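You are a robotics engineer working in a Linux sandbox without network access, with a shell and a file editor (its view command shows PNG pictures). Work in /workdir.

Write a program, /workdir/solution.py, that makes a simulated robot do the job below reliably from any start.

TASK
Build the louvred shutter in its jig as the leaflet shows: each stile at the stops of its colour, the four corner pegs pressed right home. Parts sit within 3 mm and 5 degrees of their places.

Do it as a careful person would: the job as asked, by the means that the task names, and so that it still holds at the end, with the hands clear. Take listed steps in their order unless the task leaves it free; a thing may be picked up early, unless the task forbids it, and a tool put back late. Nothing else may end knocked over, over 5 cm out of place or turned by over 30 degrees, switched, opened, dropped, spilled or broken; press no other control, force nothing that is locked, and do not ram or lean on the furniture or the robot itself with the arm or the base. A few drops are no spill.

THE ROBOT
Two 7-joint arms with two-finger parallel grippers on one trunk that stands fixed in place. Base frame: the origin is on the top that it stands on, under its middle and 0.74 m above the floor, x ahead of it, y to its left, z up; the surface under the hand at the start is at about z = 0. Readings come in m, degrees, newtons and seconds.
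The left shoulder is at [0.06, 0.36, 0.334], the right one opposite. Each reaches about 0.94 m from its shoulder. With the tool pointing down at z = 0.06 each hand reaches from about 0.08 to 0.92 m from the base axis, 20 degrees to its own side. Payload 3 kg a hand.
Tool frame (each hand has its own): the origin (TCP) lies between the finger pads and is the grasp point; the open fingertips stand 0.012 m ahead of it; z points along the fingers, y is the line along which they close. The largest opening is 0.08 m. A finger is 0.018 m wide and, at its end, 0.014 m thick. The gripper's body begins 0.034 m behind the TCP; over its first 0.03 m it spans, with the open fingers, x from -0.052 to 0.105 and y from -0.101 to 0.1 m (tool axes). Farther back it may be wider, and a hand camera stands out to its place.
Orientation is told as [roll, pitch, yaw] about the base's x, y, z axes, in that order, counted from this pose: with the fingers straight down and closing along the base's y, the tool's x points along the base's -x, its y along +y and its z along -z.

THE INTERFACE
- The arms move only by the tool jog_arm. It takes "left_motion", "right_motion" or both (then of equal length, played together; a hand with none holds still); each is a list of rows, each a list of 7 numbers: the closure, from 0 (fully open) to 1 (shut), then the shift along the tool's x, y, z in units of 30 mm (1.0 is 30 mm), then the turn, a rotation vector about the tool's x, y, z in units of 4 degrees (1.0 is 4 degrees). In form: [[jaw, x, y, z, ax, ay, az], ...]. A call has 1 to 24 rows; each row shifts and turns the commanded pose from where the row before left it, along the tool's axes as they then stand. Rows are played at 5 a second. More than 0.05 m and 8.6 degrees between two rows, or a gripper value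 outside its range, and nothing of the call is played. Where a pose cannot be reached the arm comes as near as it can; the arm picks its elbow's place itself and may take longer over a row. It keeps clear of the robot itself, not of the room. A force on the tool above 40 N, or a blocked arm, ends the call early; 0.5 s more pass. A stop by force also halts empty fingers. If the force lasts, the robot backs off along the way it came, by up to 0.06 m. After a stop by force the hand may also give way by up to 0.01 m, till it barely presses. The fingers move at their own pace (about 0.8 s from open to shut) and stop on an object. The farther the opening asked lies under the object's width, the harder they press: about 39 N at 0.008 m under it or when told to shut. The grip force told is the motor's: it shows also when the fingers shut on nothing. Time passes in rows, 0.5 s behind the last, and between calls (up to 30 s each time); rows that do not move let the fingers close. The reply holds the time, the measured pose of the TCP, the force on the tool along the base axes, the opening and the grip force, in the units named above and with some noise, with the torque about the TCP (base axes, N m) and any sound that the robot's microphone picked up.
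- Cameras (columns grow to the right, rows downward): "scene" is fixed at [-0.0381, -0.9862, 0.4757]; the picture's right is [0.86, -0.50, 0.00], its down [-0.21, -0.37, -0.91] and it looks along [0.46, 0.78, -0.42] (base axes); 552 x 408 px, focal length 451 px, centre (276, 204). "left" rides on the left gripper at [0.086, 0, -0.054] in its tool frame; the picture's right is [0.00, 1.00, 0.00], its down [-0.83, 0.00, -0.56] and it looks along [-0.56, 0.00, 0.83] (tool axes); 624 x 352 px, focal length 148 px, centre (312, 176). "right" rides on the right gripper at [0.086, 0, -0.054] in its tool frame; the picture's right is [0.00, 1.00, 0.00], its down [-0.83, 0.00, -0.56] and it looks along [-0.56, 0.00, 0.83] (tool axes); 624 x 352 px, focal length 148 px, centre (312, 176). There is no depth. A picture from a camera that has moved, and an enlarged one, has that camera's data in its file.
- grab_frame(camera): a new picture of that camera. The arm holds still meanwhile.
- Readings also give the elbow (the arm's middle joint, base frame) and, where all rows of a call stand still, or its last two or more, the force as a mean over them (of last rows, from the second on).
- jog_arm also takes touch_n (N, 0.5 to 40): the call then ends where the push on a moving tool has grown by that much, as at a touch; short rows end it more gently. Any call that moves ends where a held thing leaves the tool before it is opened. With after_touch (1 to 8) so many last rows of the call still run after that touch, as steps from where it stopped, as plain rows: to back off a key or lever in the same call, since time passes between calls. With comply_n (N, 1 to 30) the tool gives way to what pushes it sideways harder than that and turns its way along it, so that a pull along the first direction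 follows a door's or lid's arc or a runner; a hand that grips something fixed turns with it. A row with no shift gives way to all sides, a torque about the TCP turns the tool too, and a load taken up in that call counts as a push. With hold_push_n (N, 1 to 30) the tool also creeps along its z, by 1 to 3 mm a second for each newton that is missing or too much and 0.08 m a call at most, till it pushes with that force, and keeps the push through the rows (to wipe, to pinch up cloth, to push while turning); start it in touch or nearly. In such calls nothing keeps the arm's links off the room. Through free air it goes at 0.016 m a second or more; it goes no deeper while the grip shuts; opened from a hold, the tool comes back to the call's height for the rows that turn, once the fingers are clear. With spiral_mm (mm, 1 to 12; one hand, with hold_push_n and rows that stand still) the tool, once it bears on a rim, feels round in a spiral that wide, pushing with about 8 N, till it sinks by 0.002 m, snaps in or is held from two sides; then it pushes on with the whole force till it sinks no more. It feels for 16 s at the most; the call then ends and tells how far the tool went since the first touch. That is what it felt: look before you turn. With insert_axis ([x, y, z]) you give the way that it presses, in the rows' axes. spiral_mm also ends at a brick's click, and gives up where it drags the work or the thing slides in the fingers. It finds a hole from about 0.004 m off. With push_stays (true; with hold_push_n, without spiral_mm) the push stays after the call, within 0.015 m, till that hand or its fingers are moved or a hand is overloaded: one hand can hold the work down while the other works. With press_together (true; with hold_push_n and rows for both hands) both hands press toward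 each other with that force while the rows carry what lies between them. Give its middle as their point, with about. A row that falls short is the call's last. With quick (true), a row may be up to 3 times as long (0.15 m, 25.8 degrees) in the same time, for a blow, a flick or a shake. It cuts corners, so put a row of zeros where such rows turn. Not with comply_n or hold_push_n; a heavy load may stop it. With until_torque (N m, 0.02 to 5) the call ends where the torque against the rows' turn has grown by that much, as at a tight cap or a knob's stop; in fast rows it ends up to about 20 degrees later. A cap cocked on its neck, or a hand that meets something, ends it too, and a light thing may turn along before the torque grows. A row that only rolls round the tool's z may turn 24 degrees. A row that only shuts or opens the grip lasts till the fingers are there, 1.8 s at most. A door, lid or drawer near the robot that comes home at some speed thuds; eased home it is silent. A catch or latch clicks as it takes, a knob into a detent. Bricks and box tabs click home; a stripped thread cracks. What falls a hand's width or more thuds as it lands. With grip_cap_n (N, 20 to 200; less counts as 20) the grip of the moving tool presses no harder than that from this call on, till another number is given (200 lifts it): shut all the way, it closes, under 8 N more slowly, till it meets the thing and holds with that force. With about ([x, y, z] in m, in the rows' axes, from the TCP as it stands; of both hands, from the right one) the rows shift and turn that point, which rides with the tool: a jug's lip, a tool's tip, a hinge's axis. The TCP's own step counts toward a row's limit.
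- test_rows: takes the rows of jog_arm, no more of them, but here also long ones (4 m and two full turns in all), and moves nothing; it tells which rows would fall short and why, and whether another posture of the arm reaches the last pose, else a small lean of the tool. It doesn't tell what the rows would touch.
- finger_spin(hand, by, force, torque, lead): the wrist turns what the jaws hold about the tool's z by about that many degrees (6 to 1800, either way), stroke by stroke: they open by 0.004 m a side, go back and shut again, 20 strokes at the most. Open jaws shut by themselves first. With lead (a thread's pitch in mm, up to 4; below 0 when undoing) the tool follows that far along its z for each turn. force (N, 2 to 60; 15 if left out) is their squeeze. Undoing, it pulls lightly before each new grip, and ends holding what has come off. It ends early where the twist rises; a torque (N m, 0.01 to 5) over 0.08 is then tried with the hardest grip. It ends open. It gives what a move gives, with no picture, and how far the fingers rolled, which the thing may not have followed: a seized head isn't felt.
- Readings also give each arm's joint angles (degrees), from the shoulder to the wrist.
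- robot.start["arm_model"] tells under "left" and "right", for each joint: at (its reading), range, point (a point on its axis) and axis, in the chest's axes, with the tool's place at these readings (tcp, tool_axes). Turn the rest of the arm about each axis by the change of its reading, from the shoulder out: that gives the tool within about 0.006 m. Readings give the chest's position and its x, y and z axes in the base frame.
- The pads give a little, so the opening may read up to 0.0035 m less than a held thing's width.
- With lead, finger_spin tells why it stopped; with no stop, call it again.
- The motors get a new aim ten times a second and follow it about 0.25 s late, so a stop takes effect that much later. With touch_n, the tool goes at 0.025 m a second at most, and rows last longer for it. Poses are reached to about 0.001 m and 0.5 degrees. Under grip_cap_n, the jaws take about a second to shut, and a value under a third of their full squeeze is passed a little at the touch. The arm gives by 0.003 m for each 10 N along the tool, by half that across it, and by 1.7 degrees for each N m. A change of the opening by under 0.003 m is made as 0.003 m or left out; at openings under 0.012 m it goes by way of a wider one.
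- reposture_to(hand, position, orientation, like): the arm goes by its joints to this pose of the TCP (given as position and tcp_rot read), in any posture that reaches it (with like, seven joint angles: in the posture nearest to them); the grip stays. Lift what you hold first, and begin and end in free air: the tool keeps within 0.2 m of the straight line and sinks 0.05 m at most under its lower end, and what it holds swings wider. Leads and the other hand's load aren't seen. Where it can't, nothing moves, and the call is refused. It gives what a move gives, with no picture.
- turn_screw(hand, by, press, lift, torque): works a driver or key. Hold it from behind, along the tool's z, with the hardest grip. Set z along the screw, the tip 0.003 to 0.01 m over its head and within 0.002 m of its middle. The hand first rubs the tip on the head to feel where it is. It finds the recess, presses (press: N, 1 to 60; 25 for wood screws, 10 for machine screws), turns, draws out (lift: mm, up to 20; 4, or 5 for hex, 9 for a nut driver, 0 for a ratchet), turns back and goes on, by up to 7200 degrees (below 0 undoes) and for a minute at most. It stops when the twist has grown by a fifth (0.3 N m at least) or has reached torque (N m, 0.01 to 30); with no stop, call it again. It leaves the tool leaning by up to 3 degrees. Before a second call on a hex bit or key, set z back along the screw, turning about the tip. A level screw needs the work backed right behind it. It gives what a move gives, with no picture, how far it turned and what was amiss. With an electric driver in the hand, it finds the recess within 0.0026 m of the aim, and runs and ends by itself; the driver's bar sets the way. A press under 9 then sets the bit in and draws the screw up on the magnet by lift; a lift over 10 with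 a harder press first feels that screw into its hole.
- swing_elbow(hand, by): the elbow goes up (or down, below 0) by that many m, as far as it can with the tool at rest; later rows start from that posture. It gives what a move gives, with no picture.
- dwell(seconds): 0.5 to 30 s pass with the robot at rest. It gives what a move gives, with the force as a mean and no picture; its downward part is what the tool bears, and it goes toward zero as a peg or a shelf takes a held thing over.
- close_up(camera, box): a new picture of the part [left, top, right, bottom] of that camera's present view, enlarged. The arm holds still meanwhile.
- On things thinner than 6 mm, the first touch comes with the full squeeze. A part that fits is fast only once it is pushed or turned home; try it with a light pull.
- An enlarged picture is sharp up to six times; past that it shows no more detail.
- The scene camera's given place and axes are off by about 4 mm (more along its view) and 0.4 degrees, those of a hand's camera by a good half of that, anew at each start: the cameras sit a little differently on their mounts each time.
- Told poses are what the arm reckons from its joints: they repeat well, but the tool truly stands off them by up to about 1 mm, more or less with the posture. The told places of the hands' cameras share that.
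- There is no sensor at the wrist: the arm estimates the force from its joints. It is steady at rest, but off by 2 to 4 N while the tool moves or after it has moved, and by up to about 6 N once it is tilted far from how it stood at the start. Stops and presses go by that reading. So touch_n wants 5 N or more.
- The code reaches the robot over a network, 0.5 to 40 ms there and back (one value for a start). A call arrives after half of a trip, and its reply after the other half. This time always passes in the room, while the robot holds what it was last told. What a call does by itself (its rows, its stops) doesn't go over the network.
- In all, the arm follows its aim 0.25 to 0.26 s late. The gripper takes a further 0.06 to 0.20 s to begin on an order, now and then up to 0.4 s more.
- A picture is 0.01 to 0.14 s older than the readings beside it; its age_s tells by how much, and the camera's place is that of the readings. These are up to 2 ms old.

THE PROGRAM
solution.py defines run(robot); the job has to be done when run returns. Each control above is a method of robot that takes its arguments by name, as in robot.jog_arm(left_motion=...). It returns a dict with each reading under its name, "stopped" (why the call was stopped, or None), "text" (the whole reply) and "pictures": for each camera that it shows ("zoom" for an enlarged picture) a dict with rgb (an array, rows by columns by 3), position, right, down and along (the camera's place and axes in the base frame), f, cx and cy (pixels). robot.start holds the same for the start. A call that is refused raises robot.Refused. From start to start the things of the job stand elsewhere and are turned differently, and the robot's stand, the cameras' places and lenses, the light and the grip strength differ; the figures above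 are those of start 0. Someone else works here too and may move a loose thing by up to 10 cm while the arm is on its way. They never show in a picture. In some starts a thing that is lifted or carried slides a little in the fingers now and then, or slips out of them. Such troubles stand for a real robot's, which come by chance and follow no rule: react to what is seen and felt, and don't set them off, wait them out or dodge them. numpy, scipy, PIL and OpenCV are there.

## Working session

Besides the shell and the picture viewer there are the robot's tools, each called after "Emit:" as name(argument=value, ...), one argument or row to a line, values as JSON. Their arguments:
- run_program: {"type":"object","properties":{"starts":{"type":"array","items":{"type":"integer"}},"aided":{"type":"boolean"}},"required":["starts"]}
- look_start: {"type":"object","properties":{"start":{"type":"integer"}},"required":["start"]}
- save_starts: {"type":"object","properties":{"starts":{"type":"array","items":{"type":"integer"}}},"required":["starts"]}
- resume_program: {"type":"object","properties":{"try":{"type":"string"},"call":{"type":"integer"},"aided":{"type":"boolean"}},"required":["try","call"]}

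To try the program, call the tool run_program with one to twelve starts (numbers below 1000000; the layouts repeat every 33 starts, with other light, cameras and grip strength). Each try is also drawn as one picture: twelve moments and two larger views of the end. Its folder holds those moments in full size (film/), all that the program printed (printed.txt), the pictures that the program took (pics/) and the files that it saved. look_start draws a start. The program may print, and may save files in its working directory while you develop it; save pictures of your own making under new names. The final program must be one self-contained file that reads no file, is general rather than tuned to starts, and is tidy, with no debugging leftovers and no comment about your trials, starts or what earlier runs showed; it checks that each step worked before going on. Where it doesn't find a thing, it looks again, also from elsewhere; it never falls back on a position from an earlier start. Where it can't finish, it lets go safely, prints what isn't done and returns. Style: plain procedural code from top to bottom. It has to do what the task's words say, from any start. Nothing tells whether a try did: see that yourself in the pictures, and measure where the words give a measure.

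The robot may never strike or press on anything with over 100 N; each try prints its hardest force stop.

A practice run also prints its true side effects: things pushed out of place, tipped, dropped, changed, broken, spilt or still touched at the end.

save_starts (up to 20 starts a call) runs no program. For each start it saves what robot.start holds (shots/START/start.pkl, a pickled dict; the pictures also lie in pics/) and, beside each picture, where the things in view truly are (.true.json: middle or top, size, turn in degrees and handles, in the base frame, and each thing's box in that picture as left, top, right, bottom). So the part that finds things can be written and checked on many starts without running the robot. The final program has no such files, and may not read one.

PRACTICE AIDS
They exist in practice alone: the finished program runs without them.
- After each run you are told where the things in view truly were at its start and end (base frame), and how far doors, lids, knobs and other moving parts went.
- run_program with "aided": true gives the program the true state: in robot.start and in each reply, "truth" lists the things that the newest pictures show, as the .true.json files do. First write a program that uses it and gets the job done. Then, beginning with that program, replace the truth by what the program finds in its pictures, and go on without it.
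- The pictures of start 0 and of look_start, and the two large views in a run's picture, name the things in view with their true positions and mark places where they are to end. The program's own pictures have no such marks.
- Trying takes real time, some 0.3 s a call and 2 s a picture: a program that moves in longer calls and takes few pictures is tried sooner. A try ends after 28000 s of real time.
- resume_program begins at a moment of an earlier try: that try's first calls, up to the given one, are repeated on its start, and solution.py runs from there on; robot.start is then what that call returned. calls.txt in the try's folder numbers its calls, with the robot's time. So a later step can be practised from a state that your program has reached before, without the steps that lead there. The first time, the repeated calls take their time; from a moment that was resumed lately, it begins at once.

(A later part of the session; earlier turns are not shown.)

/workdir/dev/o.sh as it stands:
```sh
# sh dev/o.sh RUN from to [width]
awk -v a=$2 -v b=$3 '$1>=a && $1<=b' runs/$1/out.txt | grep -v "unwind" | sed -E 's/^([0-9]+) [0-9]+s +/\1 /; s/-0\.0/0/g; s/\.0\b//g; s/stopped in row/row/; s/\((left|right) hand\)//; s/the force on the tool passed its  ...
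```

```bash
cd /workdir && cat src/40_motion.py src/50_planning.py; ls runs | tail -30; ls runs/042_start85 runs/042_start85/pics | head -40
```

```text
# ---------------------------------------------------------------- moving and looking

def note(reply):
    NOW.update({name: value for name, value in reply.items() if name != "pictures"})
    return reply


def tool_pose(hand):
    return shift(*NOW[hand + "_position"]) @ turn("xyz", NOW[hand + "_tcp_rot"]) @ DOWN


def pointing(place, yaw=0.0, pitch=0.0):
    return shift(*place) @ turn("z", yaw) @ turn("y", pitch) @ DOWN


def eased(count):
    """Shares of a way that starts and ends gently, with no step over 1 / count."""
    if count <= 1:
        return [1.0]
    steps = np.r_[0.3, 0.7, np.ones(max(0, int(np.ceil(count)) - 2)), 0.7, 0.3]
    return np.cumsum(steps) / steps.sum()


def straight(start, end, step):
    distance, angle = apart(start, end)
    change = difference(start, end)
    return [nudged(start, change * share) for share in eased(max(distance / step, angle / min(7.0, 600 * step)))]


def play(robot, hand, poses, **options):
    """Take the tool through these poses, one to a row. Gives why it was stopped, or None."""
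    for first in range(0, len(poses), 24):
        rows = []
        for pose in poses[first:first + 24]:
            step = inverse(AIM[hand]) @ pose
            spin = Rotation.from_matrix(step[:3, :3]).as_rotvec(degrees=True)
            rows.append(np.r_[1 - JAWS[hand] / WIDE, step[:3, 3] / 0.03, spin / 4].tolist())
            AIM[hand] = pose
        try:
            stopped = note(robot.jog_arm(**{hand + "_motion": rows}, **options))["stopped"]
        except robot.Refused:
            stopped = "refused"
        distance, angle = apart(AIM[hand], tool_pose(hand))
        if stopped or distance > 0.008 + 0.0005 * np.linalg.norm(NOW[hand + "_force"]) or angle > 3:
            AIM[hand] = tool_pose(hand)
            return stopped or FELL_SHORT
    return None


def move(robot, hand, goal, step=0.03, **options):
    return play(robot, hand, straight(AIM[hand], goal, step) + [goal] * 2, **options)


def settle(robot, hand, goal, tries=4):
    """Trim away what the arm falls short of the goal in free air."""
    move(robot, hand, goal, 0.01)
    for _ in range(tries):
        distance, angle = apart(tool_pose(hand), goal)
        if distance < 0.00045 and angle < 0.3 or distance > 0.009 or np.linalg.norm(NOW[hand + "_force"]) > 12:
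            break
        AIM[hand] = nudged(goal, 0.8 * difference(goal, tool_pose(hand)))
        move(robot, hand, goal)
    return apart(tool_pose(hand), goal)[0] < 0.002


def set_jaws(robot, hand, opening):
    """Open or shut the fingers; a stop by force halts them, so they are told again."""
    JAWS[hand] = opening
    for _ in range(3):
        if not play(robot, hand, [AIM[hand]] * 4):
            break


def holds(hand):
    return not JAWS[hand] and -0.004 < NOW[hand + "_opening"] - SPAN.get(hand, WIDE) < 0.002


def picture(robot, hand, points=None, most=6.0):
    """A picture from this hand, enlarged so that it just holds the given points of the base frame."""
    box = [0, 0, 624, 352]
    if points is not None:
        local = apply(inverse(tool_pose(hand) @ LENS[hand]["mount"] @ MOUNT[hand]), np.atleast_2d(points))
        spots = pixels(LENS[hand], local).clip(0, (624, 352))
        low, high = spots.min(0) - 3, spots.max(0) + 3
        half = np.array([312, 176]) * np.clip(((high - low) / (624, 352)).max(), 1 / most, 1)
        middle = ((low + high) / 2).clip(half, (624, 352) - half)
        box = np.round(np.r_[middle - half, middle + half]).astype(int).tolist()
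    shot = note(robot.close_up(camera=hand, box=box))["pictures"]["zoom"]
    return as_view(hand, shot)


def as_view(hand, shot):
    told = shift(*shot["position"])
    told[:3, :3] = Rotation.from_matrix(np.c_[shot["right"], shot["down"], shot["along"]]).as_matrix()
    return dict(hand=hand, told=told, f=shot["f"], centre=np.array([shot["cx"], shot["cy"]]) - 0.5,
                image=cv2.GaussianBlur(np.float32(shot["rgb"] * GAIN.get(hand, 1)), (0, 0), 0.7),
                tool=tool_pose(hand), opening=NOW[hand + "_opening"])


def wake(robot):
    note(robot.start)
    for hand in ("left", "right"):
        view = as_view(hand, robot.grab_frame(camera=hand)["pictures"][hand])
        LENS[hand] = dict(f=view["f"], centre=view["centre"], mount=inverse(view["tool"]) @ view["told"])
        white = np.median(view["image"][315:345, 200:420], axis=(0, 1))
        GAIN[hand] = white.mean() / white
        AIM[hand], JAWS[hand], MOUNT[hand] = tool_pose(hand), WIDE, np.eye(4)


# ---------------------------------------------------------------- keeping clear and within reach

def hand_points(opening):
    """Points on the outside of the fingers, the gripper, its camera and the wrist, in the tool's frame."""
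    half = opening / 2
    points = [(x, half + y, z) for y in (0.001, 0.0055, 0.01, 0.0145)
              for x, z in ((0.002, 0.012), (0.006, 0.012), (0.009, 0.009), (0.009, -0.007))]
    points += [(0.011, half + 0.02, -0.018), (0.011, half + 0.026, -0.03)]
    points += [(0.016, y, -0.036) for y in np.linspace(0, 0.092, 9)]
    points += [(0.016, 0.098, -0.04), (0.018, 0.101, -0.047), (0.02, 0.101, -0.07), (0.02, 0.104, -0.12)]
    points = [(a * x, b * y, z) for x, y, z in points for a in (-1, 1) for b in (-1, 1)]
    points += [(x, y, z) for y in (-0.02, 0, 0.02)
               for x, z in ((-0.052, -0.046), (-0.052, -0.085), (0.074, -0.058), (0.09, -0.048), (0.107, -0.068))]
    points += [(radius * np.cos(a), radius * np.sin(a), z) for a in np.arange(8) * np.pi / 4
               for radius, z in ((0.09, -0.13), (0.06, -0.2), (0.06, -0.29))]
    return np.array(points)


def hand_solids(tool, opening):
    solids = gripper_solids(opening, 0)[1:]
    solids += [block((-0.021, -0.104, -0.12), (0.021, 0.104, -0.036)),
               block((-0.052, -0.02, -0.09), (0.107, 0.02, -0.046)),
               block((-0.075, -0.075, -0.3), (0.075, 0.075, -0.1))]
    return placed(solids, tool)


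def giver_solids(part):
    """The hand that holds the part, if any does."""
    if not part["hand"]:
        return []
    grip = inverse(part["held"])
    return hand_solids(part["pose"] @ grip, span(part, grip))


def solids_of(parts):
    return [solid for part in parts for solid in placed(MODELS[part["kind"]]["solids"], part["pose"])]


def surroundings(*without):
    return FIXED + solids_of(part for part in PARTS if not any(part is other for other in without))


def polar(hand, pose):
    """Radius, bearing and height of the tool about the shoulder, its unwrapped yaw, and its lean."""
    x, y, _ = pose[:3, 3] - SHOULDER[hand]
    bearing = np.degrees(np.arctan2(y, x))
    upright = pose @ DOWN
    yaw = np.degrees(np.arctan2(upright[1, 0] - upright[0, 1], upright[0, 0] + upright[1, 1]))
    middle = bearing - 45 * SIDE[hand]
    yaw = middle + (yaw - middle + 180) % 360 - 180
    lean = Rotation.from_matrix((turn("z", -yaw) @ upright)[:3, :3]).as_rotvec()
    return np.r_[np.hypot(x, y), bearing, pose[2, 3], yaw, lean]


def from_polar(hand, place):
    radius, bearing, z, yaw = place[:4]
    x, y = SHOULDER[hand][:2] + radius * np.array([np.cos(np.radians(bearing)), np.sin(np.radians(bearing))])
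    return twist([x, y, z, 0, 0, np.radians(yaw)]) @ twist(np.r_[0, 0, 0, place[4:]]) @ DOWN


def reachable(hand, pose):
    """Whether the arm takes this pose with its elbow up: not folded, stretched, twisted or across the trunk."""
    inward = SHOULDER[hand] - apply(pose, (0, 0, -0.207))
    toward = inward * (1, 1, 0) - pose[:3, 2] * (pose[:2, 2] @ inward[:2])
    stretch = np.linalg.norm(inward - 0.088 * toward / np.linalg.norm(toward))
    _, bearing, _, yaw = polar(hand, pose)[:4]
    across = inward[1] * SIDE[hand]
    return (0.224 < stretch < 0.69 and abs(yaw - bearing + 45 * SIDE[hand]) < 152
            and (across < 0.25 or -inward[0] > 0.23 * across))


def route(hand, start, goal, step, swing, rise, bulge, window):
    """A way round the shoulder: raised, bulged outward, swinging and turning within windows of its length."""
    first, last = polar(hand, start), polar(hand, goal)
    shares = np.linspace(0, 1, 61)
    places = first + shares[:, None] * (last - first)
    places[:, 3:] = first[3:] + ramp(shares, *window)[:, None] * (last - first)[3:]
    places[:, 1] = first[1] + ramp(shares, *swing) * (last - first)[1]
    places[:, 0] += bulge * np.sin(np.pi * shares)
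    if rise is not None:
        places[:, 2] = max(first[2], last[2]) + rise
        places = np.vstack([first, places, last])
    change = np.diff(places, axis=0)
    distance = np.linalg.norm(change[:, :3] * [1, np.radians(places[:, 0].max()), 1], axis=1)
    angle = np.hypot(change[:, 3], np.degrees(np.linalg.norm(change[:, 4:], axis=1)))
    rows = np.r_[0, np.cumsum(np.maximum(distance / step, angle / (190 * step)) + 1e-9)]
    return [from_polar(hand, [np.interp(share * rows[-1], rows, column) for column in places.T])
            for share in eased(rows[-1])]


def travel(robot, hand, goal, load=None, tries=2):
    """Take the hand, and the part that it carries, to the goal by a free way. Gives why it failed, or None."""
    points, step = hand_points(max(JAWS[hand], NOW[hand + "_opening"])), 0.04
    if load:
        points, step = np.vstack([points, apply(load["held"], MODELS[load["kind"]]["hull"])]), 0.025
    solids = surroundings(load) + hand_solids(tool_pose(OTHER[hand]), NOW[OTHER[hand] + "_opening"])
    wanted = min([0.012] + [clearance(apply(pose, points), solids) - 0.001 for pose in (AIM[hand], goal)])
    best, room = None, min(0.002, wanted)
    windows = ((0, 1), (0, 0.6), (0.4, 1))
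    for manner in itertools.product(windows, (None, 0, 0.03, 0.08, 0.16), (0, 0.04, -0.05, 0.08, -0.11), windows):
        poses = route(hand, AIM[hand], goal, step, *manner)
        gap = clearance(np.vstack([apply(pose, points) for pose in poses]), solids)
        if gap >= room and all(reachable(hand, pose) for pose in poses[2:-2]):
            best, room = poses, gap
            if gap >= wanted:
                break
    if best is None:
        return "no free way"
    stopped = play(robot, hand, best + [goal] * 2)
    return travel(robot, hand, goal, load, tries - 1) if stopped == FELL_SHORT and tries > 1 else stopped


def unwind(robot, hand, load=None):
    """Bring the arm back to its easy posture, in free air, once it has wound itself up."""
    upper_arm, forearm = np.abs(NOW[hand + "_joint angles"])[[2, 4]]
    place = [0.4, 0.36 * SIDE[hand], 0.2]
    if upper_arm < 30 and forearm < 120:
        return
    if travel(robot, hand, pointing(place, 0, 15), load) in (None, FELL_SHORT) and AIM[hand][2, 3] > 0.17:
        with contextlib.suppress(robot.Refused):
            note(robot.reposture_to(hand=hand, position=place, orientation=[0, 15, 0], like=[0, -15, 0, 155, 0, 56, 0]))
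        AIM[hand] = tool_pose(hand)


def park(robot, hand):
    goal = pointing((0.42, 0.52 * SIDE[hand], 0.32), 0, 15)
    if apart(AIM[hand], goal)[0] > 0.02:
        unwind(robot, hand)
        travel(robot, hand, goal)


def make_room(robot, hand):
    if not holds(OTHER[hand]):
        park(robot, OTHER[hand])


def approach(robot, hand, goal, opening):
    """Bring the empty hand to the goal, with the other one out of the way. Tells whether it got there."""
    make_room(robot, hand)
    unwind(robot, hand)
    JAWS[hand] = opening
    return not travel(robot, hand, goal)


def viewpoints(hand, target, distance, yaws, pitches):
    """Those poses, with the hand's camera that far from the target and aimed at it, that are free and within reach."""
    poses = [pointing((0, 0, 0), yaw, pitch) for yaw in yaws for pitch in pitches]
    poses = [shift(*(target - apply(pose @ LENS[hand]["mount"], (0, 0, distance)))) @ pose for pose in poses]
    return [pose for pose in poses
            if reachable(hand, pose) and clearance(apply(pose, hand_points(WIDE)), surroundings()) > 0.025]


def look_from(robot, hand, target, distance, yaw=0.0, pitch=34.0):
    """Point the hand's camera at the target from that far, at about that pitch. Tells whether it got there."""
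    make_room(robot, hand)
    poses = viewpoints(hand, target, distance, [yaw], np.arange(pitch, -12, -6))
    return bool(poses) and not travel(robot, hand, poses[0])


def look_round(robot, hand, points, distance):
    """Pictures of these points from three sides that lie far apart."""
    def spanned(poses):
        a, b, c = [(pose @ LENS[hand]["mount"])[:3, 3] for pose in poses]
        return np.linalg.norm(np.cross(b - a, c - a))

    make_room(robot, hand)
    unwind(robot, hand)
    poses = viewpoints(hand, np.mean(points, 0), distance, range(-120, 121, 30), (6, 20, 34, 50))
    return [picture(robot, hand, points) for pose in max(itertools.combinations(poses, 3), key=spanned, default=poses)
            if not travel(robot, hand, pose)]


def middle_of(kind):
    return shift(z=MODELS[kind]["size"][2] / 2)


def between_pads(part):
    """The pose that the pads will give the part, rolled upright about its upper edge, and the way to lift it."""
    if part["hand"]:
        return part["pose"], (part["pose"] @ part["lie"])[:3, 2]
    height = np.abs(MODELS[part["kind"]]["size"] @ part["lie"][:3, 2])
    top = part["pose"] @ middle_of(part["kind"]) @ part["lie"] @ shift(z=max(0.0, height / 2 - 0.004))
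    roll, pitch, yaw = Rotation.from_matrix(top[:3, :3]).as_euler("xyz", degrees=True)
    level = shift(*top[:3, 3]) @ turn("xyz", (np.clip(roll, -15, 15) * (abs(roll) > 8), pitch * part["fallen"], yaw))
    return level @ inverse(top) @ part["pose"], level[:3, 2]


def next_lies(part):
    """The sides by which the other hand can take a part over; each handing over rolls it by a quarter turn."""
    return FLANKS if part["lie"] is INVERTED else [UPRIGHT]


def meetings(hand, part, grip):
    """Poses in which this hand can hold out a part that isn't upright, with its next side toward the other hand."""
    kind, poses, slant = part["kind"], [], np.eye(4)
    for lie, sign in itertools.product(next_lies(part), (1, -1) if MODELS[kind]["period"] == 180 else (1,)):
        sides = [-grip[:3, 2], sign * lie[:3, 2]]
        slant[:3, :3] = Rotation.align_vectors([(0, SIDE[hand], 1), (0, -SIDE[hand], 1)], sides)[0].as_matrix()
        poses += [shift(0.38, 0, 0.2) @ turn("z", swing) @ turn("y", 20) @ slant @ inverse(middle_of(kind))
                  for swing in (0, -30, 30)]
    return poses


def held_out(part, hand, pose, tool):
    """The part, in this pose and in that hand, as the other hand finds it: with its next side free."""
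    part = dict(part, hand=hand, **topmost(part["kind"], pose, next_lies(part)))
    return dict(part, held=inverse(tool) @ part["pose"])


def grip_options(part, seat):
    """All grips within reach, the easiest first: (hand, grip, way, the tool's pose at taking and at giving)."""
    kind, tipped = part["kind"], part["lie"] is not UPRIGHT
    height, offsets = (SIDE_GRIPS if tipped else GRIPS)[kind]
    frame = middle_of(kind) @ part["lie"] if tipped else UPRIGHT
    yaws = range(0, 360, 30) if kind == "peg" and not tipped else (0, 180)
    pose, up = between_pads(part)
    options = []
    for hand, offset, yaw, pitch in itertools.product(SIDE, offsets, yaws, (0, 6, 12, 18, 22, 26, 30, -6, -12, -17)):
        grip = frame @ pointing((offset, 0, height + 0.004 * np.sin(np.radians(abs(pitch)))), yaw, pitch)
        taking = pose @ grip
        if hand == part["hand"] or not all(reachable(hand, shift(*(up * rise)) @ taking) for rise in (0, 0.04, 0.08)):
            continue
        for way in meetings(hand, part, grip) if tipped else MODELS[kind]["turns"]:
            giving = way @ grip if tipped else entry(kind, JIG[hand] @ seat) @ way @ grip
            if all(reachable(hand, shift(z=rise) @ giving) for rise in (0, 0.06)):
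                first, last = polar(hand, taking), polar(hand, giving)
                rolls = [abs(place[3] - place[1] + 30 * SIDE[hand]) for place in (first, last)]
                cost = abs(offset) / 0.02 + max(pitch / 15, -pitch / 6) + (rolls[0] + 1.5 * rolls[1]) / 120
                cost += 10 * first[0] + (3 * abs(way[0, 2] + giving[0, 2]) if tipped else 40 * abs(way[1, 2]))
                options.append((cost, (hand, grip, way, taking, giving)))
    return [option for _, option in sorted(options, key=lambda item: item[0])]


def room_for(tool, opening, away, solids):
    """The hand's clearance in this pose and just off it."""
    points = apply(tool, hand_points(opening))
    return clearance(np.vstack([points + rise * np.array(away) for rise in (0.001, 0.012, 0.024)]), solids)


def choose_grip(part, seat):
    """The hand, the tool's pose in the part's frame and the part's turn in its seat; None if nothing fits.

    For a part that isn't upright, the pose in which it is to be handed over stands for the turn.
    """
    solids, beside, up = surroundings(part) + RACKS, giver_solids(part), between_pads(part)[1]
    best, room = None, -0.002
    for hand, grip, way, taking, giving in grip_options(part, seat):
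        gap = min(room_for(taking, span(part, grip) + 0.012, up, solids + beside),
                  room_for(giving, span(part, grip) + 0.007, (0, 0, 1), solids))
        if gap < room + 0.0003 or blocked(taking):
            continue
        if part["lie"] is UPRIGHT or choose_grip(held_out(part, hand, way, giving), seat):
            best, room = (hand, grip, way), gap
            if gap > (0.015 if beside else 0.002):
                break
    return best


def blocked(tool):
    """Whether a grip in about this pose has already failed."""
    return any(np.less(apart(tool, other), (0.008, 25)).all() for other in BLOCKED)


def span(part, grip):
    return np.linalg.norm(grip[:3, 1] * MODELS[part["kind"]]["size"])


def choose_pinch(part):
    """Any way to get hold of a fallen part: the hand, the tool's pose, the way up and the opening; or None.

    The pads turn what lies aslant between them into line; a peg may also be held by its ends.
    """
    kind, solids = part["kind"], surroundings(part) + RACKS
    size = np.abs(MODELS[kind]["size"] @ part["lie"][:3, :3])
    if kind == "peg":
        ways = [(abs(slant - 90) / 40 + 100 * abs(x), turn("z", slant) @ shift(x))
                for slant in range(0, 180, 10) for x in (0, -0.005, 0.005)]
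    else:
        ways = [(abs(roll) / 20 + 4 * abs(share), turn("x", roll) @ shift(share * size[0]))
                for roll in range(-75, 76, 15) for share in (0, -0.15, 0.15, -0.3, 0.3, -0.43, 0.43)]
    options = []
    for (cost, way), yaw, pitch, hand in itertools.product(ways, (0, 180), (0, 8, 16, 26, -8, -20), SIDE):
        frame = part["pose"] @ middle_of(kind) @ part["lie"] @ way
        tool, up = frame @ pointing((0, 0, 0.01), yaw, pitch), frame[:3, 2]
        opening = size @ np.abs(way[:3, 1]) + 0.012
        if all(reachable(hand, shift(*up * rise) @ tool) for rise in (0, 0.08)) and not blocked(tool):
            points = np.vstack([apply(tool, hand_points(opening)) + rise * up for rise in (0.002, 0.014, 0.026)])
            gap = min(clearance(points, solids), 0.005)
            if min(gap, points[:, 2].min()) > -0.001:
                options.append((cost + abs(pitch) / 30 - 500 * gap, hand, tool, up, opening))
    return min(options, key=lambda option: option[0])[1:] if options else None


def sliding_way(part, seat):
    """The shortest row of poses through which the part can be slid to where a hand can take it, or None."""
    start = shift(*(part["pose"] @ middle_of(part["kind"]))[:3, 3]) @ turn("z", heading(part["pose"] @ part["lie"]))
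    own = inverse(start) @ part["pose"]
    rim = apply(shift(z=0.004) @ own, MODELS[part["kind"]]["hull"])
    solids = [solid for solid in surroundings(part) + RACKS if clearance(start[None, :3, 3], [solid]) < 0.3]
    room = min(0.0, clearance(apply(start, rim), solids)) - 0.0005
    steps = [shift(x) @ turn("z", angle) for angle in (0, -4, 4) for x in (0.012, -0.012)]
    steps += [shift(y=0.006), shift(y=-0.006)]
    ways, seen, tried = [[start]], set(), set()
    for way in itertools.islice(ways, 4000):
        for pose in [way[-1] @ step for step in steps]:
            place = np.array([pose[0, 3] / 0.006, pose[1, 3] / 0.006, heading(pose) / 8])
            cell, patch = tuple(place.round()), tuple((place / 4).round())
            if cell in seen or abs(pose[1, 3]) > 0.58 or clearance(apply(pose, rim), solids) < room:
                continue
            seen.add(cell)
            ways.append(way + [pose])
            if patch not in tried and all(choose_grip(dict(part, pose=end @ own), seat) for end in ways[-1][-3::2]):
                return ways[-1]
            tried.add(patch)
    return None


def entry(kind, seat):
    """Where a part is let go: a slat steeply in the mouths of its grooves, a peg where its hole gets tight."""
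    if kind == "slat":
        return seat @ shift(z=GROOVE_LENGTH - 0.0055) @ turn("x", SLAT_TILT - GROOVE_SLANT) @ shift(z=-0.003)
    return seat @ shift(z=0.005) if kind == "peg" else seat


035_start71
036_start71
037_start71
038_start71
039_start71
040_start71
041_start61
041_start71
041_start72
041_start73
041_start74
041_start75
041_start76
041_start77
041_start78
041_start79
041_start80
041_start81
042_start82
042_start83
042_start84
042_start85
042_start86
042_start87
042_start88
042_start89
042_start90
042_start91
042_start92
042_start93
runs/042_start85:
calls.txt
film
film.png
log.pkl
out.txt
pics
printed.txt
solution.py

runs/042_start85/pics:
000_left.json
000_left.png
000_right.json
000_right.png
000_scene.json
000_scene.png
001_left.json
001_left.png
002_right.json
002_right.png
008_zoom.json
008_zoom.png
010_zoom.json
010_zoom.png
013_zoom.json
013_zoom.png
014_zoom.json
014_zoom.png
016_zoom.json
016_zoom.png
017_zoom.json
017_zoom.png
020_zoom.json
020_zoom.png
021_zoom.json
021_zoom.png
023_zoom.json
023_zoom.png
024_zoom.json
```

```bash
cd /workdir && sh dev/o.sh 042_start85 340 470 170 | grep -v "fit#.*sup 0\.[0-5]" | head -120; sh dev/o.sh 042_start85 0 60 170 | grep -i "jig\|mount" | head
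```

```text
340 settled (-0.5 -0.1 0.1 0.1 0 0.3)
342 play r 40 [431.4 -371.6 12 0 49.1 -91.1] err (0.4 -0.8 26.9 0.6 0 0.3) F [1.3, -2.1, 2.7] o 40.1 {'touch_n': 8} row 7 : TOUCH 
342 <put_down None
343 play r 4 [431.8 -372.4 38.9 0 49.7 -90.7] err (0 1.5 0.1 -0.7 -0.1 0) F [2.4, -0.1, 0.8] o 46.9   
344 play r 9 [431.4 -402.9 64.8 0 49.7 -90.7] err (-0.1 1 0 -0.7 -0.1 0) F [1.4, 2.2, 1.1] o 46.9   
344 >search  rail[432.5 -309.4 0.8 0 -0.6 89.3]
344 >spot_fallen  right rail 0.4325 -0.3094
345 play r 17 [400 -360 200 0 15 0] err (-0.6 2.9 -0.3 -0.8 -0.2 0) F [1.4, -0.8, 0.5] o 80   q[ 30 -18 -30 155 -11  56  10]
347 play r 12 [394.4 -242.7 247.2 0 6 -60] err (-0.6 0.1 -0.4 -0.1 0 0) F [0.6, -1.5, 0.6] o 80   
349 play r 16 [365.8 -347.5 247.2 0 6 30] err (-0.3 0.4 0 0.1 0.2 0) F [0.3, 1.7, 1.9] o 80   q[  8 -35  -4 164  -6  56 -22]
351 play r 16 [470.6 -376.1 247.2 0 6 120] err (-0.5 0.3 -0.3 -0.2 0.3 0) F [0.3, 1.3, 0.1] o 80   q[  22  -19  -23  152  -18   44 -107]
352 fit#70 BEST of 9 [348, 350, 352] <rail[432.5 -309 0.1 -0.3 -0.2 89.3],0.9150>
354 play r 32 [433.9 -266.4 188.8 0 6 -90] err (0.2 0.4 -0.5 -0.1 0.2 0) F [-0.5, 0.3, 2.5] o 80   q[  6 -14   7 158  13  35  92]
356 play r 20 [396.4 -329.9 188.8 0 6 30] err (-0.3 0.7 -0.3 0 -0.1 -0.1) F [0.2, -0.9, 1.5] o 80   q[ 16 -20 -11 162  -9  43 -17]
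358 play r 16 [454.3 -346 188.8 0 6 120] err (-0.2 0.3 -0.6 0 0.1 0) F [-1.5, 0.1, 1.4] o 80   q[  26  -14  -24  158  -20   34 -102]
359 fit#71 BEST of 12 [355, 357, 359, 348] <rail[432.4 -309 -0.2 -0.1 0 89.2],0.8839>
359 <spot_fallen None
359 <search None
359 >choose_grip rail[432.4 -309 -0.2 -0.1 0 89.2] [0 -150 12 0 0 0]
359 <choose_grip <right,[0 0 40 0 0 0],[0 0 0 0 0 0]>
359 >pick  right rail[432.4 -309 -0.2 -0.1 0 89.2] [0 0 40 0 0 0]
360 play r 9 [432.4 -309 74.8 0 0 89.2] err (-0.5 0 -0.7 -0.1 0.2 0.2) F [-1, -0.4, 0.7] o 52.1   
362 fit#72 rail [361, 362] [432.6 -309.2 0.1 -0.1 -0.1 89.3] d (0.2 -0.2 0.3 0.1 0 0) sup 0.94
363 play r 7 [432.5 -309.3 61.1 0 -0.1 89.3] err (-0.2 0.6 -0.6 -0.2 0.2 0.1) F [0.7, -1.1, 0.9] o 52.1 {'touch_n': 12}  
366 settled (-0.4 -0.1 0 -0.1 0.1 -0.2)
367 play r 9 [432.5 -309.2 40.1 0 -0.1 89.3] err (-0.4 -0.3 0.2 -0.1 0.1 -0.2) F [1.7, 1.2, 2.3] o 52.1 {'touch_n': 12}  
368 play r 4 [432.5 -309.2 40.1 0 -0.1 89.3] err (-0.4 -0.3 0.2 -0.1 0.1 -0.2) F [1.6, 0.9, 2] o 39.7   
369 play r 11 [432.5 -309.4 90.1 0 -0.1 89.3] err (-0.1 0.3 -0.1 -0.1 0.1 -0.1) F [0.6, 0.5, -1.4] o 39.7   
369 <pick True
369 >place  right rail[432.4 -308.7 49.8 0 -0.1 89.4] [0 -150 12 0 0 0] [0 0 0 0 0 0]
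371 play r 27 [334.6 -120.3 128.4 0.1 0.1 -0.1] err (0 -0.2 -0.3 0.1 0.2 0) F [-0.2, -0.5, -0.7] o 39.7   q[ 38  -6   4 163   2  23  40]
373 fit#73 rail [372, 373] [334.6 -120.8 87.8 0.2 0.3 0] d (-0.2 -0.4 -0.1 0.1 0.2 -0.1) sup 0.99
373 >dip_in  right rail[334.6 -120.8 87.8 0.2 0.3 0] [334.9 -120.6 12.2 0 0 0] [ 0. -1. -0.]
374 play r 7 [333.6 -117.6 99.5 0 2.9 -0.1] err (0.4 -0.6 0.9 -0.1 -0.2 -0.1) F [-0.3, -0.1, 1.4] o 40.1   
375 settled (-0.2 0 0.5 -0.1 -0.2 -0.2)
376 play r 9 [333.6 -117.6 86 0 2.9 -0.1] err (-0.3 -0.1 14.2 -0.1 -0.2 -0.1) F [0.1, -0.8, -2] o 39.9 {'touch_n': 8} row 3 : TOUCH 
376 <dip_in [334.9 -120.6 12.2 0 0 0]
377 play r 21 [334.7 -120.1 51.5 0 -0.1 -0.1] err (-1.1 2.5 48.7 0.1 2.9 -0.2) F [-0.9, 1.5, -1.6] o 40.1 {'touch_n': 8} row 3 : TOUCH 
378 play r 6 [336.6 -120.1 98.7 0 -0.1 -0.1] err (-0.1 0 0.1 -0.2 0.2 0.3) F [-0.4, 0.7, 0.6] o 39.9   
380 play r 6 [334.6 -118.1 98.7 0 -0.1 -0.1] err (0.2 -0.4 0 -0.3 0.2 0.5) F [-0.3, -0.8, -0.9] o 39.9   
383 play r 20 [334.7 -120.1 51.5 0 -0.1 -0.1] err (0.2 0.1 37.1 -0.2 -0.3 0.3) F [0.3, -0.2, -0.4] o 40.1 {'touch_n': 8} row 7 : TOUCH 
384 play r 6 [336.6 -120.1 87.1 0 -0.1 -0.1] err (-0.4 0.3 -0.5 -0.1 0.8 -0.1) F [-1, -1.3, 0.4] o 40.1   
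386 play r 6 [334.6 -118.1 87.1 0 -0.1 -0.1] err (-0.5 -0.5 -0.3 -0.4 0.7 0.3) F [0.3, -4.1, 0] o 40.1   
389 play r 16 [334.7 -120.1 51.5 0 -0.1 -0.1] err (0.1 -0.6 30.7 -0.1 0.9 -0.1) F [0.7, -0.5, -1.2] o 40.1 {'touch_n': 8} row 5 : TOUCH 
390 play r 6 [336.6 -120.1 80.7 0 -0.1 -0.1] err (-1 0.8 0.5 -0.1 0 0.1) F [-1.1, -1.7, 0.4] o 40.1   
392 play r 6 [334.6 -118.1 80.7 0 -0.1 -0.1] err (-0.7 -0.6 0.1 -0.3 -0.2 0.4) F [-0.9, -6.1, -0.6] o 40.1   
395 play r 14 [334.7 -120.1 51.5 0 -0.1 -0.1] err (-0.3 0.8 29.3 -0.1 -0.3 0.1) F [1.4, -1.8, -1.5] o 40.1 {'touch_n': 8} row 4 : TOUCH 
396 play r 16 [334.6 -120.1 128.5 0 -0.1 -0.1] err (-0.6 -0.4 -0.1 0.1 0.1 -0.2) F [-0.5, -0.6, -1.9] o 40.1   q[ 38  -6   4 163   1  23  41]
398 fit#74 rail [397, 398] [343.6 -120.7 88.6 0.1 -14.2 -0.3] d (9.5 0.1 0.5 -0.1 -14.2 -0.1) sup 1.00
398 >dip_in  right rail[343.6 -120.7 88.6 0.1 -14.2 -0.3] [334.9 -120.6 12.2 0 0 0] [ 0. -1. -0.]
399 play r 7 [334.3 -117.8 100.1 -0.1 17.1 0] err (-0.2 0.2 1.8 0 -0.7 -0.2) F [1.3, -1.2, 3.3] o 40.1   
400 settled (-0.8 -0.6 -0.2 0.1 0.2 0.1)
401 play r 9 [334.3 -117.8 86.6 -0.1 17.1 0] err (-1.1 -0.3 5.1 0.1 0.2 0) F [-1, -1, -0.1] o 40.1 {'touch_n': 8} row 6 : TOUCH 
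401 <dip_in [334.9 -120.6 12.2 0 0 0]
402 play r 18 [335.3 -120.3 52.1 0 14.1 0] err (-2.1 2.1 39.5 0.1 3.6 0) F [-1, -0.4, -0.6] o 40.1 {'touch_n': 8} row 3 : TOUCH 
403 play r 6 [337.2 -120.3 90.2 0 14.1 0] err (0.3 0 -0.2 0 -0.2 -0.1) F [-0.9, -0.3, 0.8] o 40.1   
405 play r 6 [335.2 -118.3 90.2 0 14.1 0] err (0 -0.6 -0.4 -0.2 0 0.2) F [-1.1, -3.6, -1.3] o 40.1   
408 play r 17 [335.3 -120.3 52.1 0 14.1 0] err (0.3 -0.2 26.8 0 -0.2 -0.1) F [0.6, 0.5, -0.6] o 40.1 {'touch_n': 8} row 7 : TOUCH 
409 play r 6 [337.3 -120.3 77.4 0 14.1 0] err (0.1 0.4 1.1 0 0.5 -0.1) F [-0.1, -0.2, 0.2] o 40.1   
411 play r 6 [335.3 -118.3 77.4 0 14.1 0] err (0.1 -0.6 1 -0.1 0.5 0.4) F [-1.3, -4.2, -0.7] o 40.1   
414 play r 13 [335.3 -120.1 52.1 0 14.1 0] err (-0.1 0.6 25.9 0 0.4 0) F [-0.5, -0.8, -0.2] o 40.1 {'touch_n': 8} row 3 : TOUCH 
415 play r 6 [337.3 -120.1 76.5 0 14.1 0] err (-0.6 -0.3 1.1 0 -0.2 0) F [-0.9, -0.9, 1.4] o 40.1   
417 play r 6 [335.3 -118.1 76.5 0 14.1 0] err (0.2 -1.1 0.9 -0.1 -0.3 0.2) F [-1.1, -2.7, 1.7] o 40.1   
420 play r 13 [335.3 -120.1 52.1 0 14.1 0] err (0 -0.6 25.4 0 -0.4 0) F [-0.3, -0.5, -0.1] o 40.1 {'touch_n': 8} row 3 : TOUCH 
421 play r 17 [335.2 -120.3 129.1 0 14.1 0] err (-0.7 0.2 0.1 0 0.1 0) F [-0.2, -0.9, -0.8] o 40.1   q[ 37  -2   2 155  14  39  27]
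423 fit#76 rail [422, 423] [342.2 -120.2 88.5 0 -11.7 0.1] d (8.2 0.1 0.3 0 -11.7 0) sup 1.00
423 >dip_in  right rail[342.2 -120.2 88.5 0 -11.7 0.1] [334.9 -120.6 12.2 0 0 0] [ 0. -1. -0.]
424 play r 7 [334.6 -117.9 100.5 -0.1 28.9 -0.1] err (0.2 -0.3 1.2 0.1 -0.2 0.4) F [0.3, 0.2, 1.1] o 40.1   
425 settled (-0.1 0.7 0.8 0.2 -0.2 0)
426 play r 9 [334.6 -117.9 87 -0.1 28.9 -0.1] err (-1 0 2 0.2 0.1 0.1) F [0.7, -0.2, 0.6] o 40.1 {'touch_n': 8} row 7 : TOUCH 
426 <dip_in [334.9 -120.6 12.2 0 0 0]
427 play r 17 [335.6 -120.4 52.6 0 25.9 -0.1] err (-2.2 2.5 36.5 0.3 3.1 0) F [-1.3, -0.2, 0.2] o 40.1 {'touch_n': 8} row 3 : TOUCH 
428 play r 6 [337.5 -120.4 87.7 0 25.9 -0.1] err (0.3 0.3 0.1 -0.3 0 -0.1) F [-1.9, -1.3, -1.7] o 40.1   
430 play r 6 [335.5 -118.4 87.7 0 25.9 -0.1] err (0 -0.6 0 -0.7 -0.1 0.1) F [0.7, -2.9, -1.4] o 40.1   
433 play r 16 [335.6 -120.4 52.6 0 25.9 -0.1] err (0.2 0.2 25 -0.4 -0.3 -0.2) F [-1.1, -1.6, -0.7] o 40.1 {'touch_n': 8} row 7 : TOUCH 
434 play r 6 [337.5 -120.4 76.1 0 25.9 -0.1] err (-2.3 0.1 1.1 -0.1 0.3 -0.2) F [-9.7, 1, 4.7] o 40.1   
436 play r 6 [334.5 -118.4 76.1 0 25.9 -0.1] err (0.4 -0.6 0.6 -0.2 0.4 0.2) F [0.1, -3, 4.8] o 40.1   
439 play r 12 [334.5 -120.4 52.6 0 25.9 -0.1] err (0.2 0.1 24.2 -0.1 0.3 -0.1) F [0.3, -0.2, 0] o 40.1 {'touch_n': 8} row 3 : TOUCH 
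440 play r 6 [336.5 -120.4 75.3 0 25.9 -0.1] err (-0.3 0.1 1 0.1 0.1 0) F [-1.2, -1.1, 6.7] o 40.1   
442 play r 6 [334.5 -118.4 75.3 0 25.9 -0.1] err (0.2 -0.7 0.9 0 0 0.2) F [-1.2, -3.2, 7.9] o 40.1   
445 play r 12 [334.5 -120.4 52.6 0 25.9 -0.1] err (0.3 -0.4 23.6 0.2 -0.1 0.1) F [-0.2, -0.3, 2.2] o 40.1 {'touch_n': 8} row 3 : TOUCH 
446 play r 18 [335.5 -120.4 129.6 0 25.9 -0.1] err (0.6 -0.4 0.1 -0.1 0.3 -0.1) F [-0.3, 0.2, -2.6] o 40.1   q[ 34   3   1 148  18  53  21]
448 fit#81 rail [447, 448] [343.2 -121.3 88.2 -0.2 -10.8 0] d (0.5 -0.2 0 0 -11.1 0) sup 0.95
448 >dip_in  right rail[343.2 -121.3 88.2 -0.2 -10.8 0] [334.9 -120.6 12.2 0 0 0] [ 0. -1. -0.]
449 play r 7 [334.7 -117.7 101.2 0 40 0] err (0.6 -0.1 0 0 0.1 0.2) F [0.3, 0.2, -1] o 40.1   
450 settled (0.6 -0.1 0 0 0.1 0.2)
451 play r 9 [334.7 -117.7 87.7 0 40 0] err (-0.6 0.3 0.5 0 0.1 0.2) F [-0.5, -0.8, -1] o 40.1 {'touch_n': 8}  
451 >touch_off  right [334.7 -117.7 87.7 0 40 0] [1. 0. 0.]
452 play r 3 [338.4 -117.7 87.7 0 40 0] err (-0.6 -0.5 -0.2 0 0.1 0.2) F [-0.2, -0.7, -1.1] o 40.1   
453 play r 3 [339.1 -117.7 87.7 0 40 0] err (-1.4 0.1 0.1 0 0.2 0.1) F [-1.2, -1, -1.3] o 40.1   
454 play r 3 [339.8 -117.7 87.7 0 40 0] err (-2 -0.1 0.2 0 0.4 0.2) F [-5.2, 0.4, 0.5] o 40.1   
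454 <touch_off 0.0031
455 play r 8 [336.4 -117.7 81.8 0 37 0] err (-0.4 -0.4 0.2 -0.1 0.2 0.1) F [0.4, -0.9, -1.7] o 40.1 {'touch_n': 8}  
458 settled (-0.3 -0.6 0.2 0.2 0 0)
459 >touch_off  right [335.7 -117.7 81.7 0 37 0] [ 0. -1. -0.]
460 play r 3 [335.7 -121.4 81.7 0 37 0] err (-0.3 0.7 -0.4 0.3 0 0) F [2, 2.4, -0.3] o 40.1   
461 play r 3 [335.7 -122.1 81.7 0 37 0] err (-0.3 1.3 -0.2 0.5 0 0.1) F [1.9, 6, -2.5] o 40.1   
462 play r 3 [335.7 -122.8 81.7 0 37 0] err (-0.3 2 -0.1 0.5 0 0.1) F [2, 6, -2.3] o 40.1   
462 <touch_off 0.0031
463 <dip_in [335 -121.6 12.2 0 0 0.1]
464 play r 14 [335.7 -121.2 53.3 0 37 0] err (-0.3 0.5 1.3 0.2 0 0) F [0.7, -0.7, -1.6] o 40.1 {'touch_n': 8} row 13 : TOUCH 
465 play r 4 [335.4 -120.7 54.6 0.2 37 0.2] err (0 -0.1 0 0 0 0) F [0.8, -2, 0.8] o 46.9   
466 play r 9 [359.5 -120.8 86.5 0.2 37 0.2] err (-0.3 0.1 -0.5 0 0 0) F [0.9, -1, -0.3] o 46.9   
466 <place True
466 >sits  right rail[334.9 -120.3 12.2 0 0 0] [0 -150 12 0 0 0]
467 play r 6 [374.2 -119.8 141.3 0 34 0] err (0.2 -0.3 -0.1 0.1 0 0) F [-0.3, 0.2, -1.3] o 80   
469 fit#82 rail [468, 469] [334.3 -121 12.3 0 0 0] d (-0.6 -0.5 0.1 0 0.1 0) sup 0.99
469 <sits True
469 <install True
469 >install  4
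469 >choose_grip slat[289.9 -213.1 8.2 0 0 0] [0 110.7 20.1 35 0 0]
469 <choose_grip <right,[0 0 33.2 0 18 0],[0 0 0 0 0 0]>
469 >pick  right slat[289.9 -213.1 8.2 0 0 0] [0 0 33.2 0 18 0]
470 play r 9 [289.9 -213.1 76.4 0 18 0] err (-0.4 -0.3 -0.3 0.2 0.3 -0.2) F [0.2, -0.4, 2.4] o 18.2   
4 >find_jig 
7 fit#0 jig [7] [337.5 30.5 4 0 0 0] d (0.2 0.7 4 0 0 1) sup 0.81
7 <find_jig [337.5 30.5 4 0 0 0]
```

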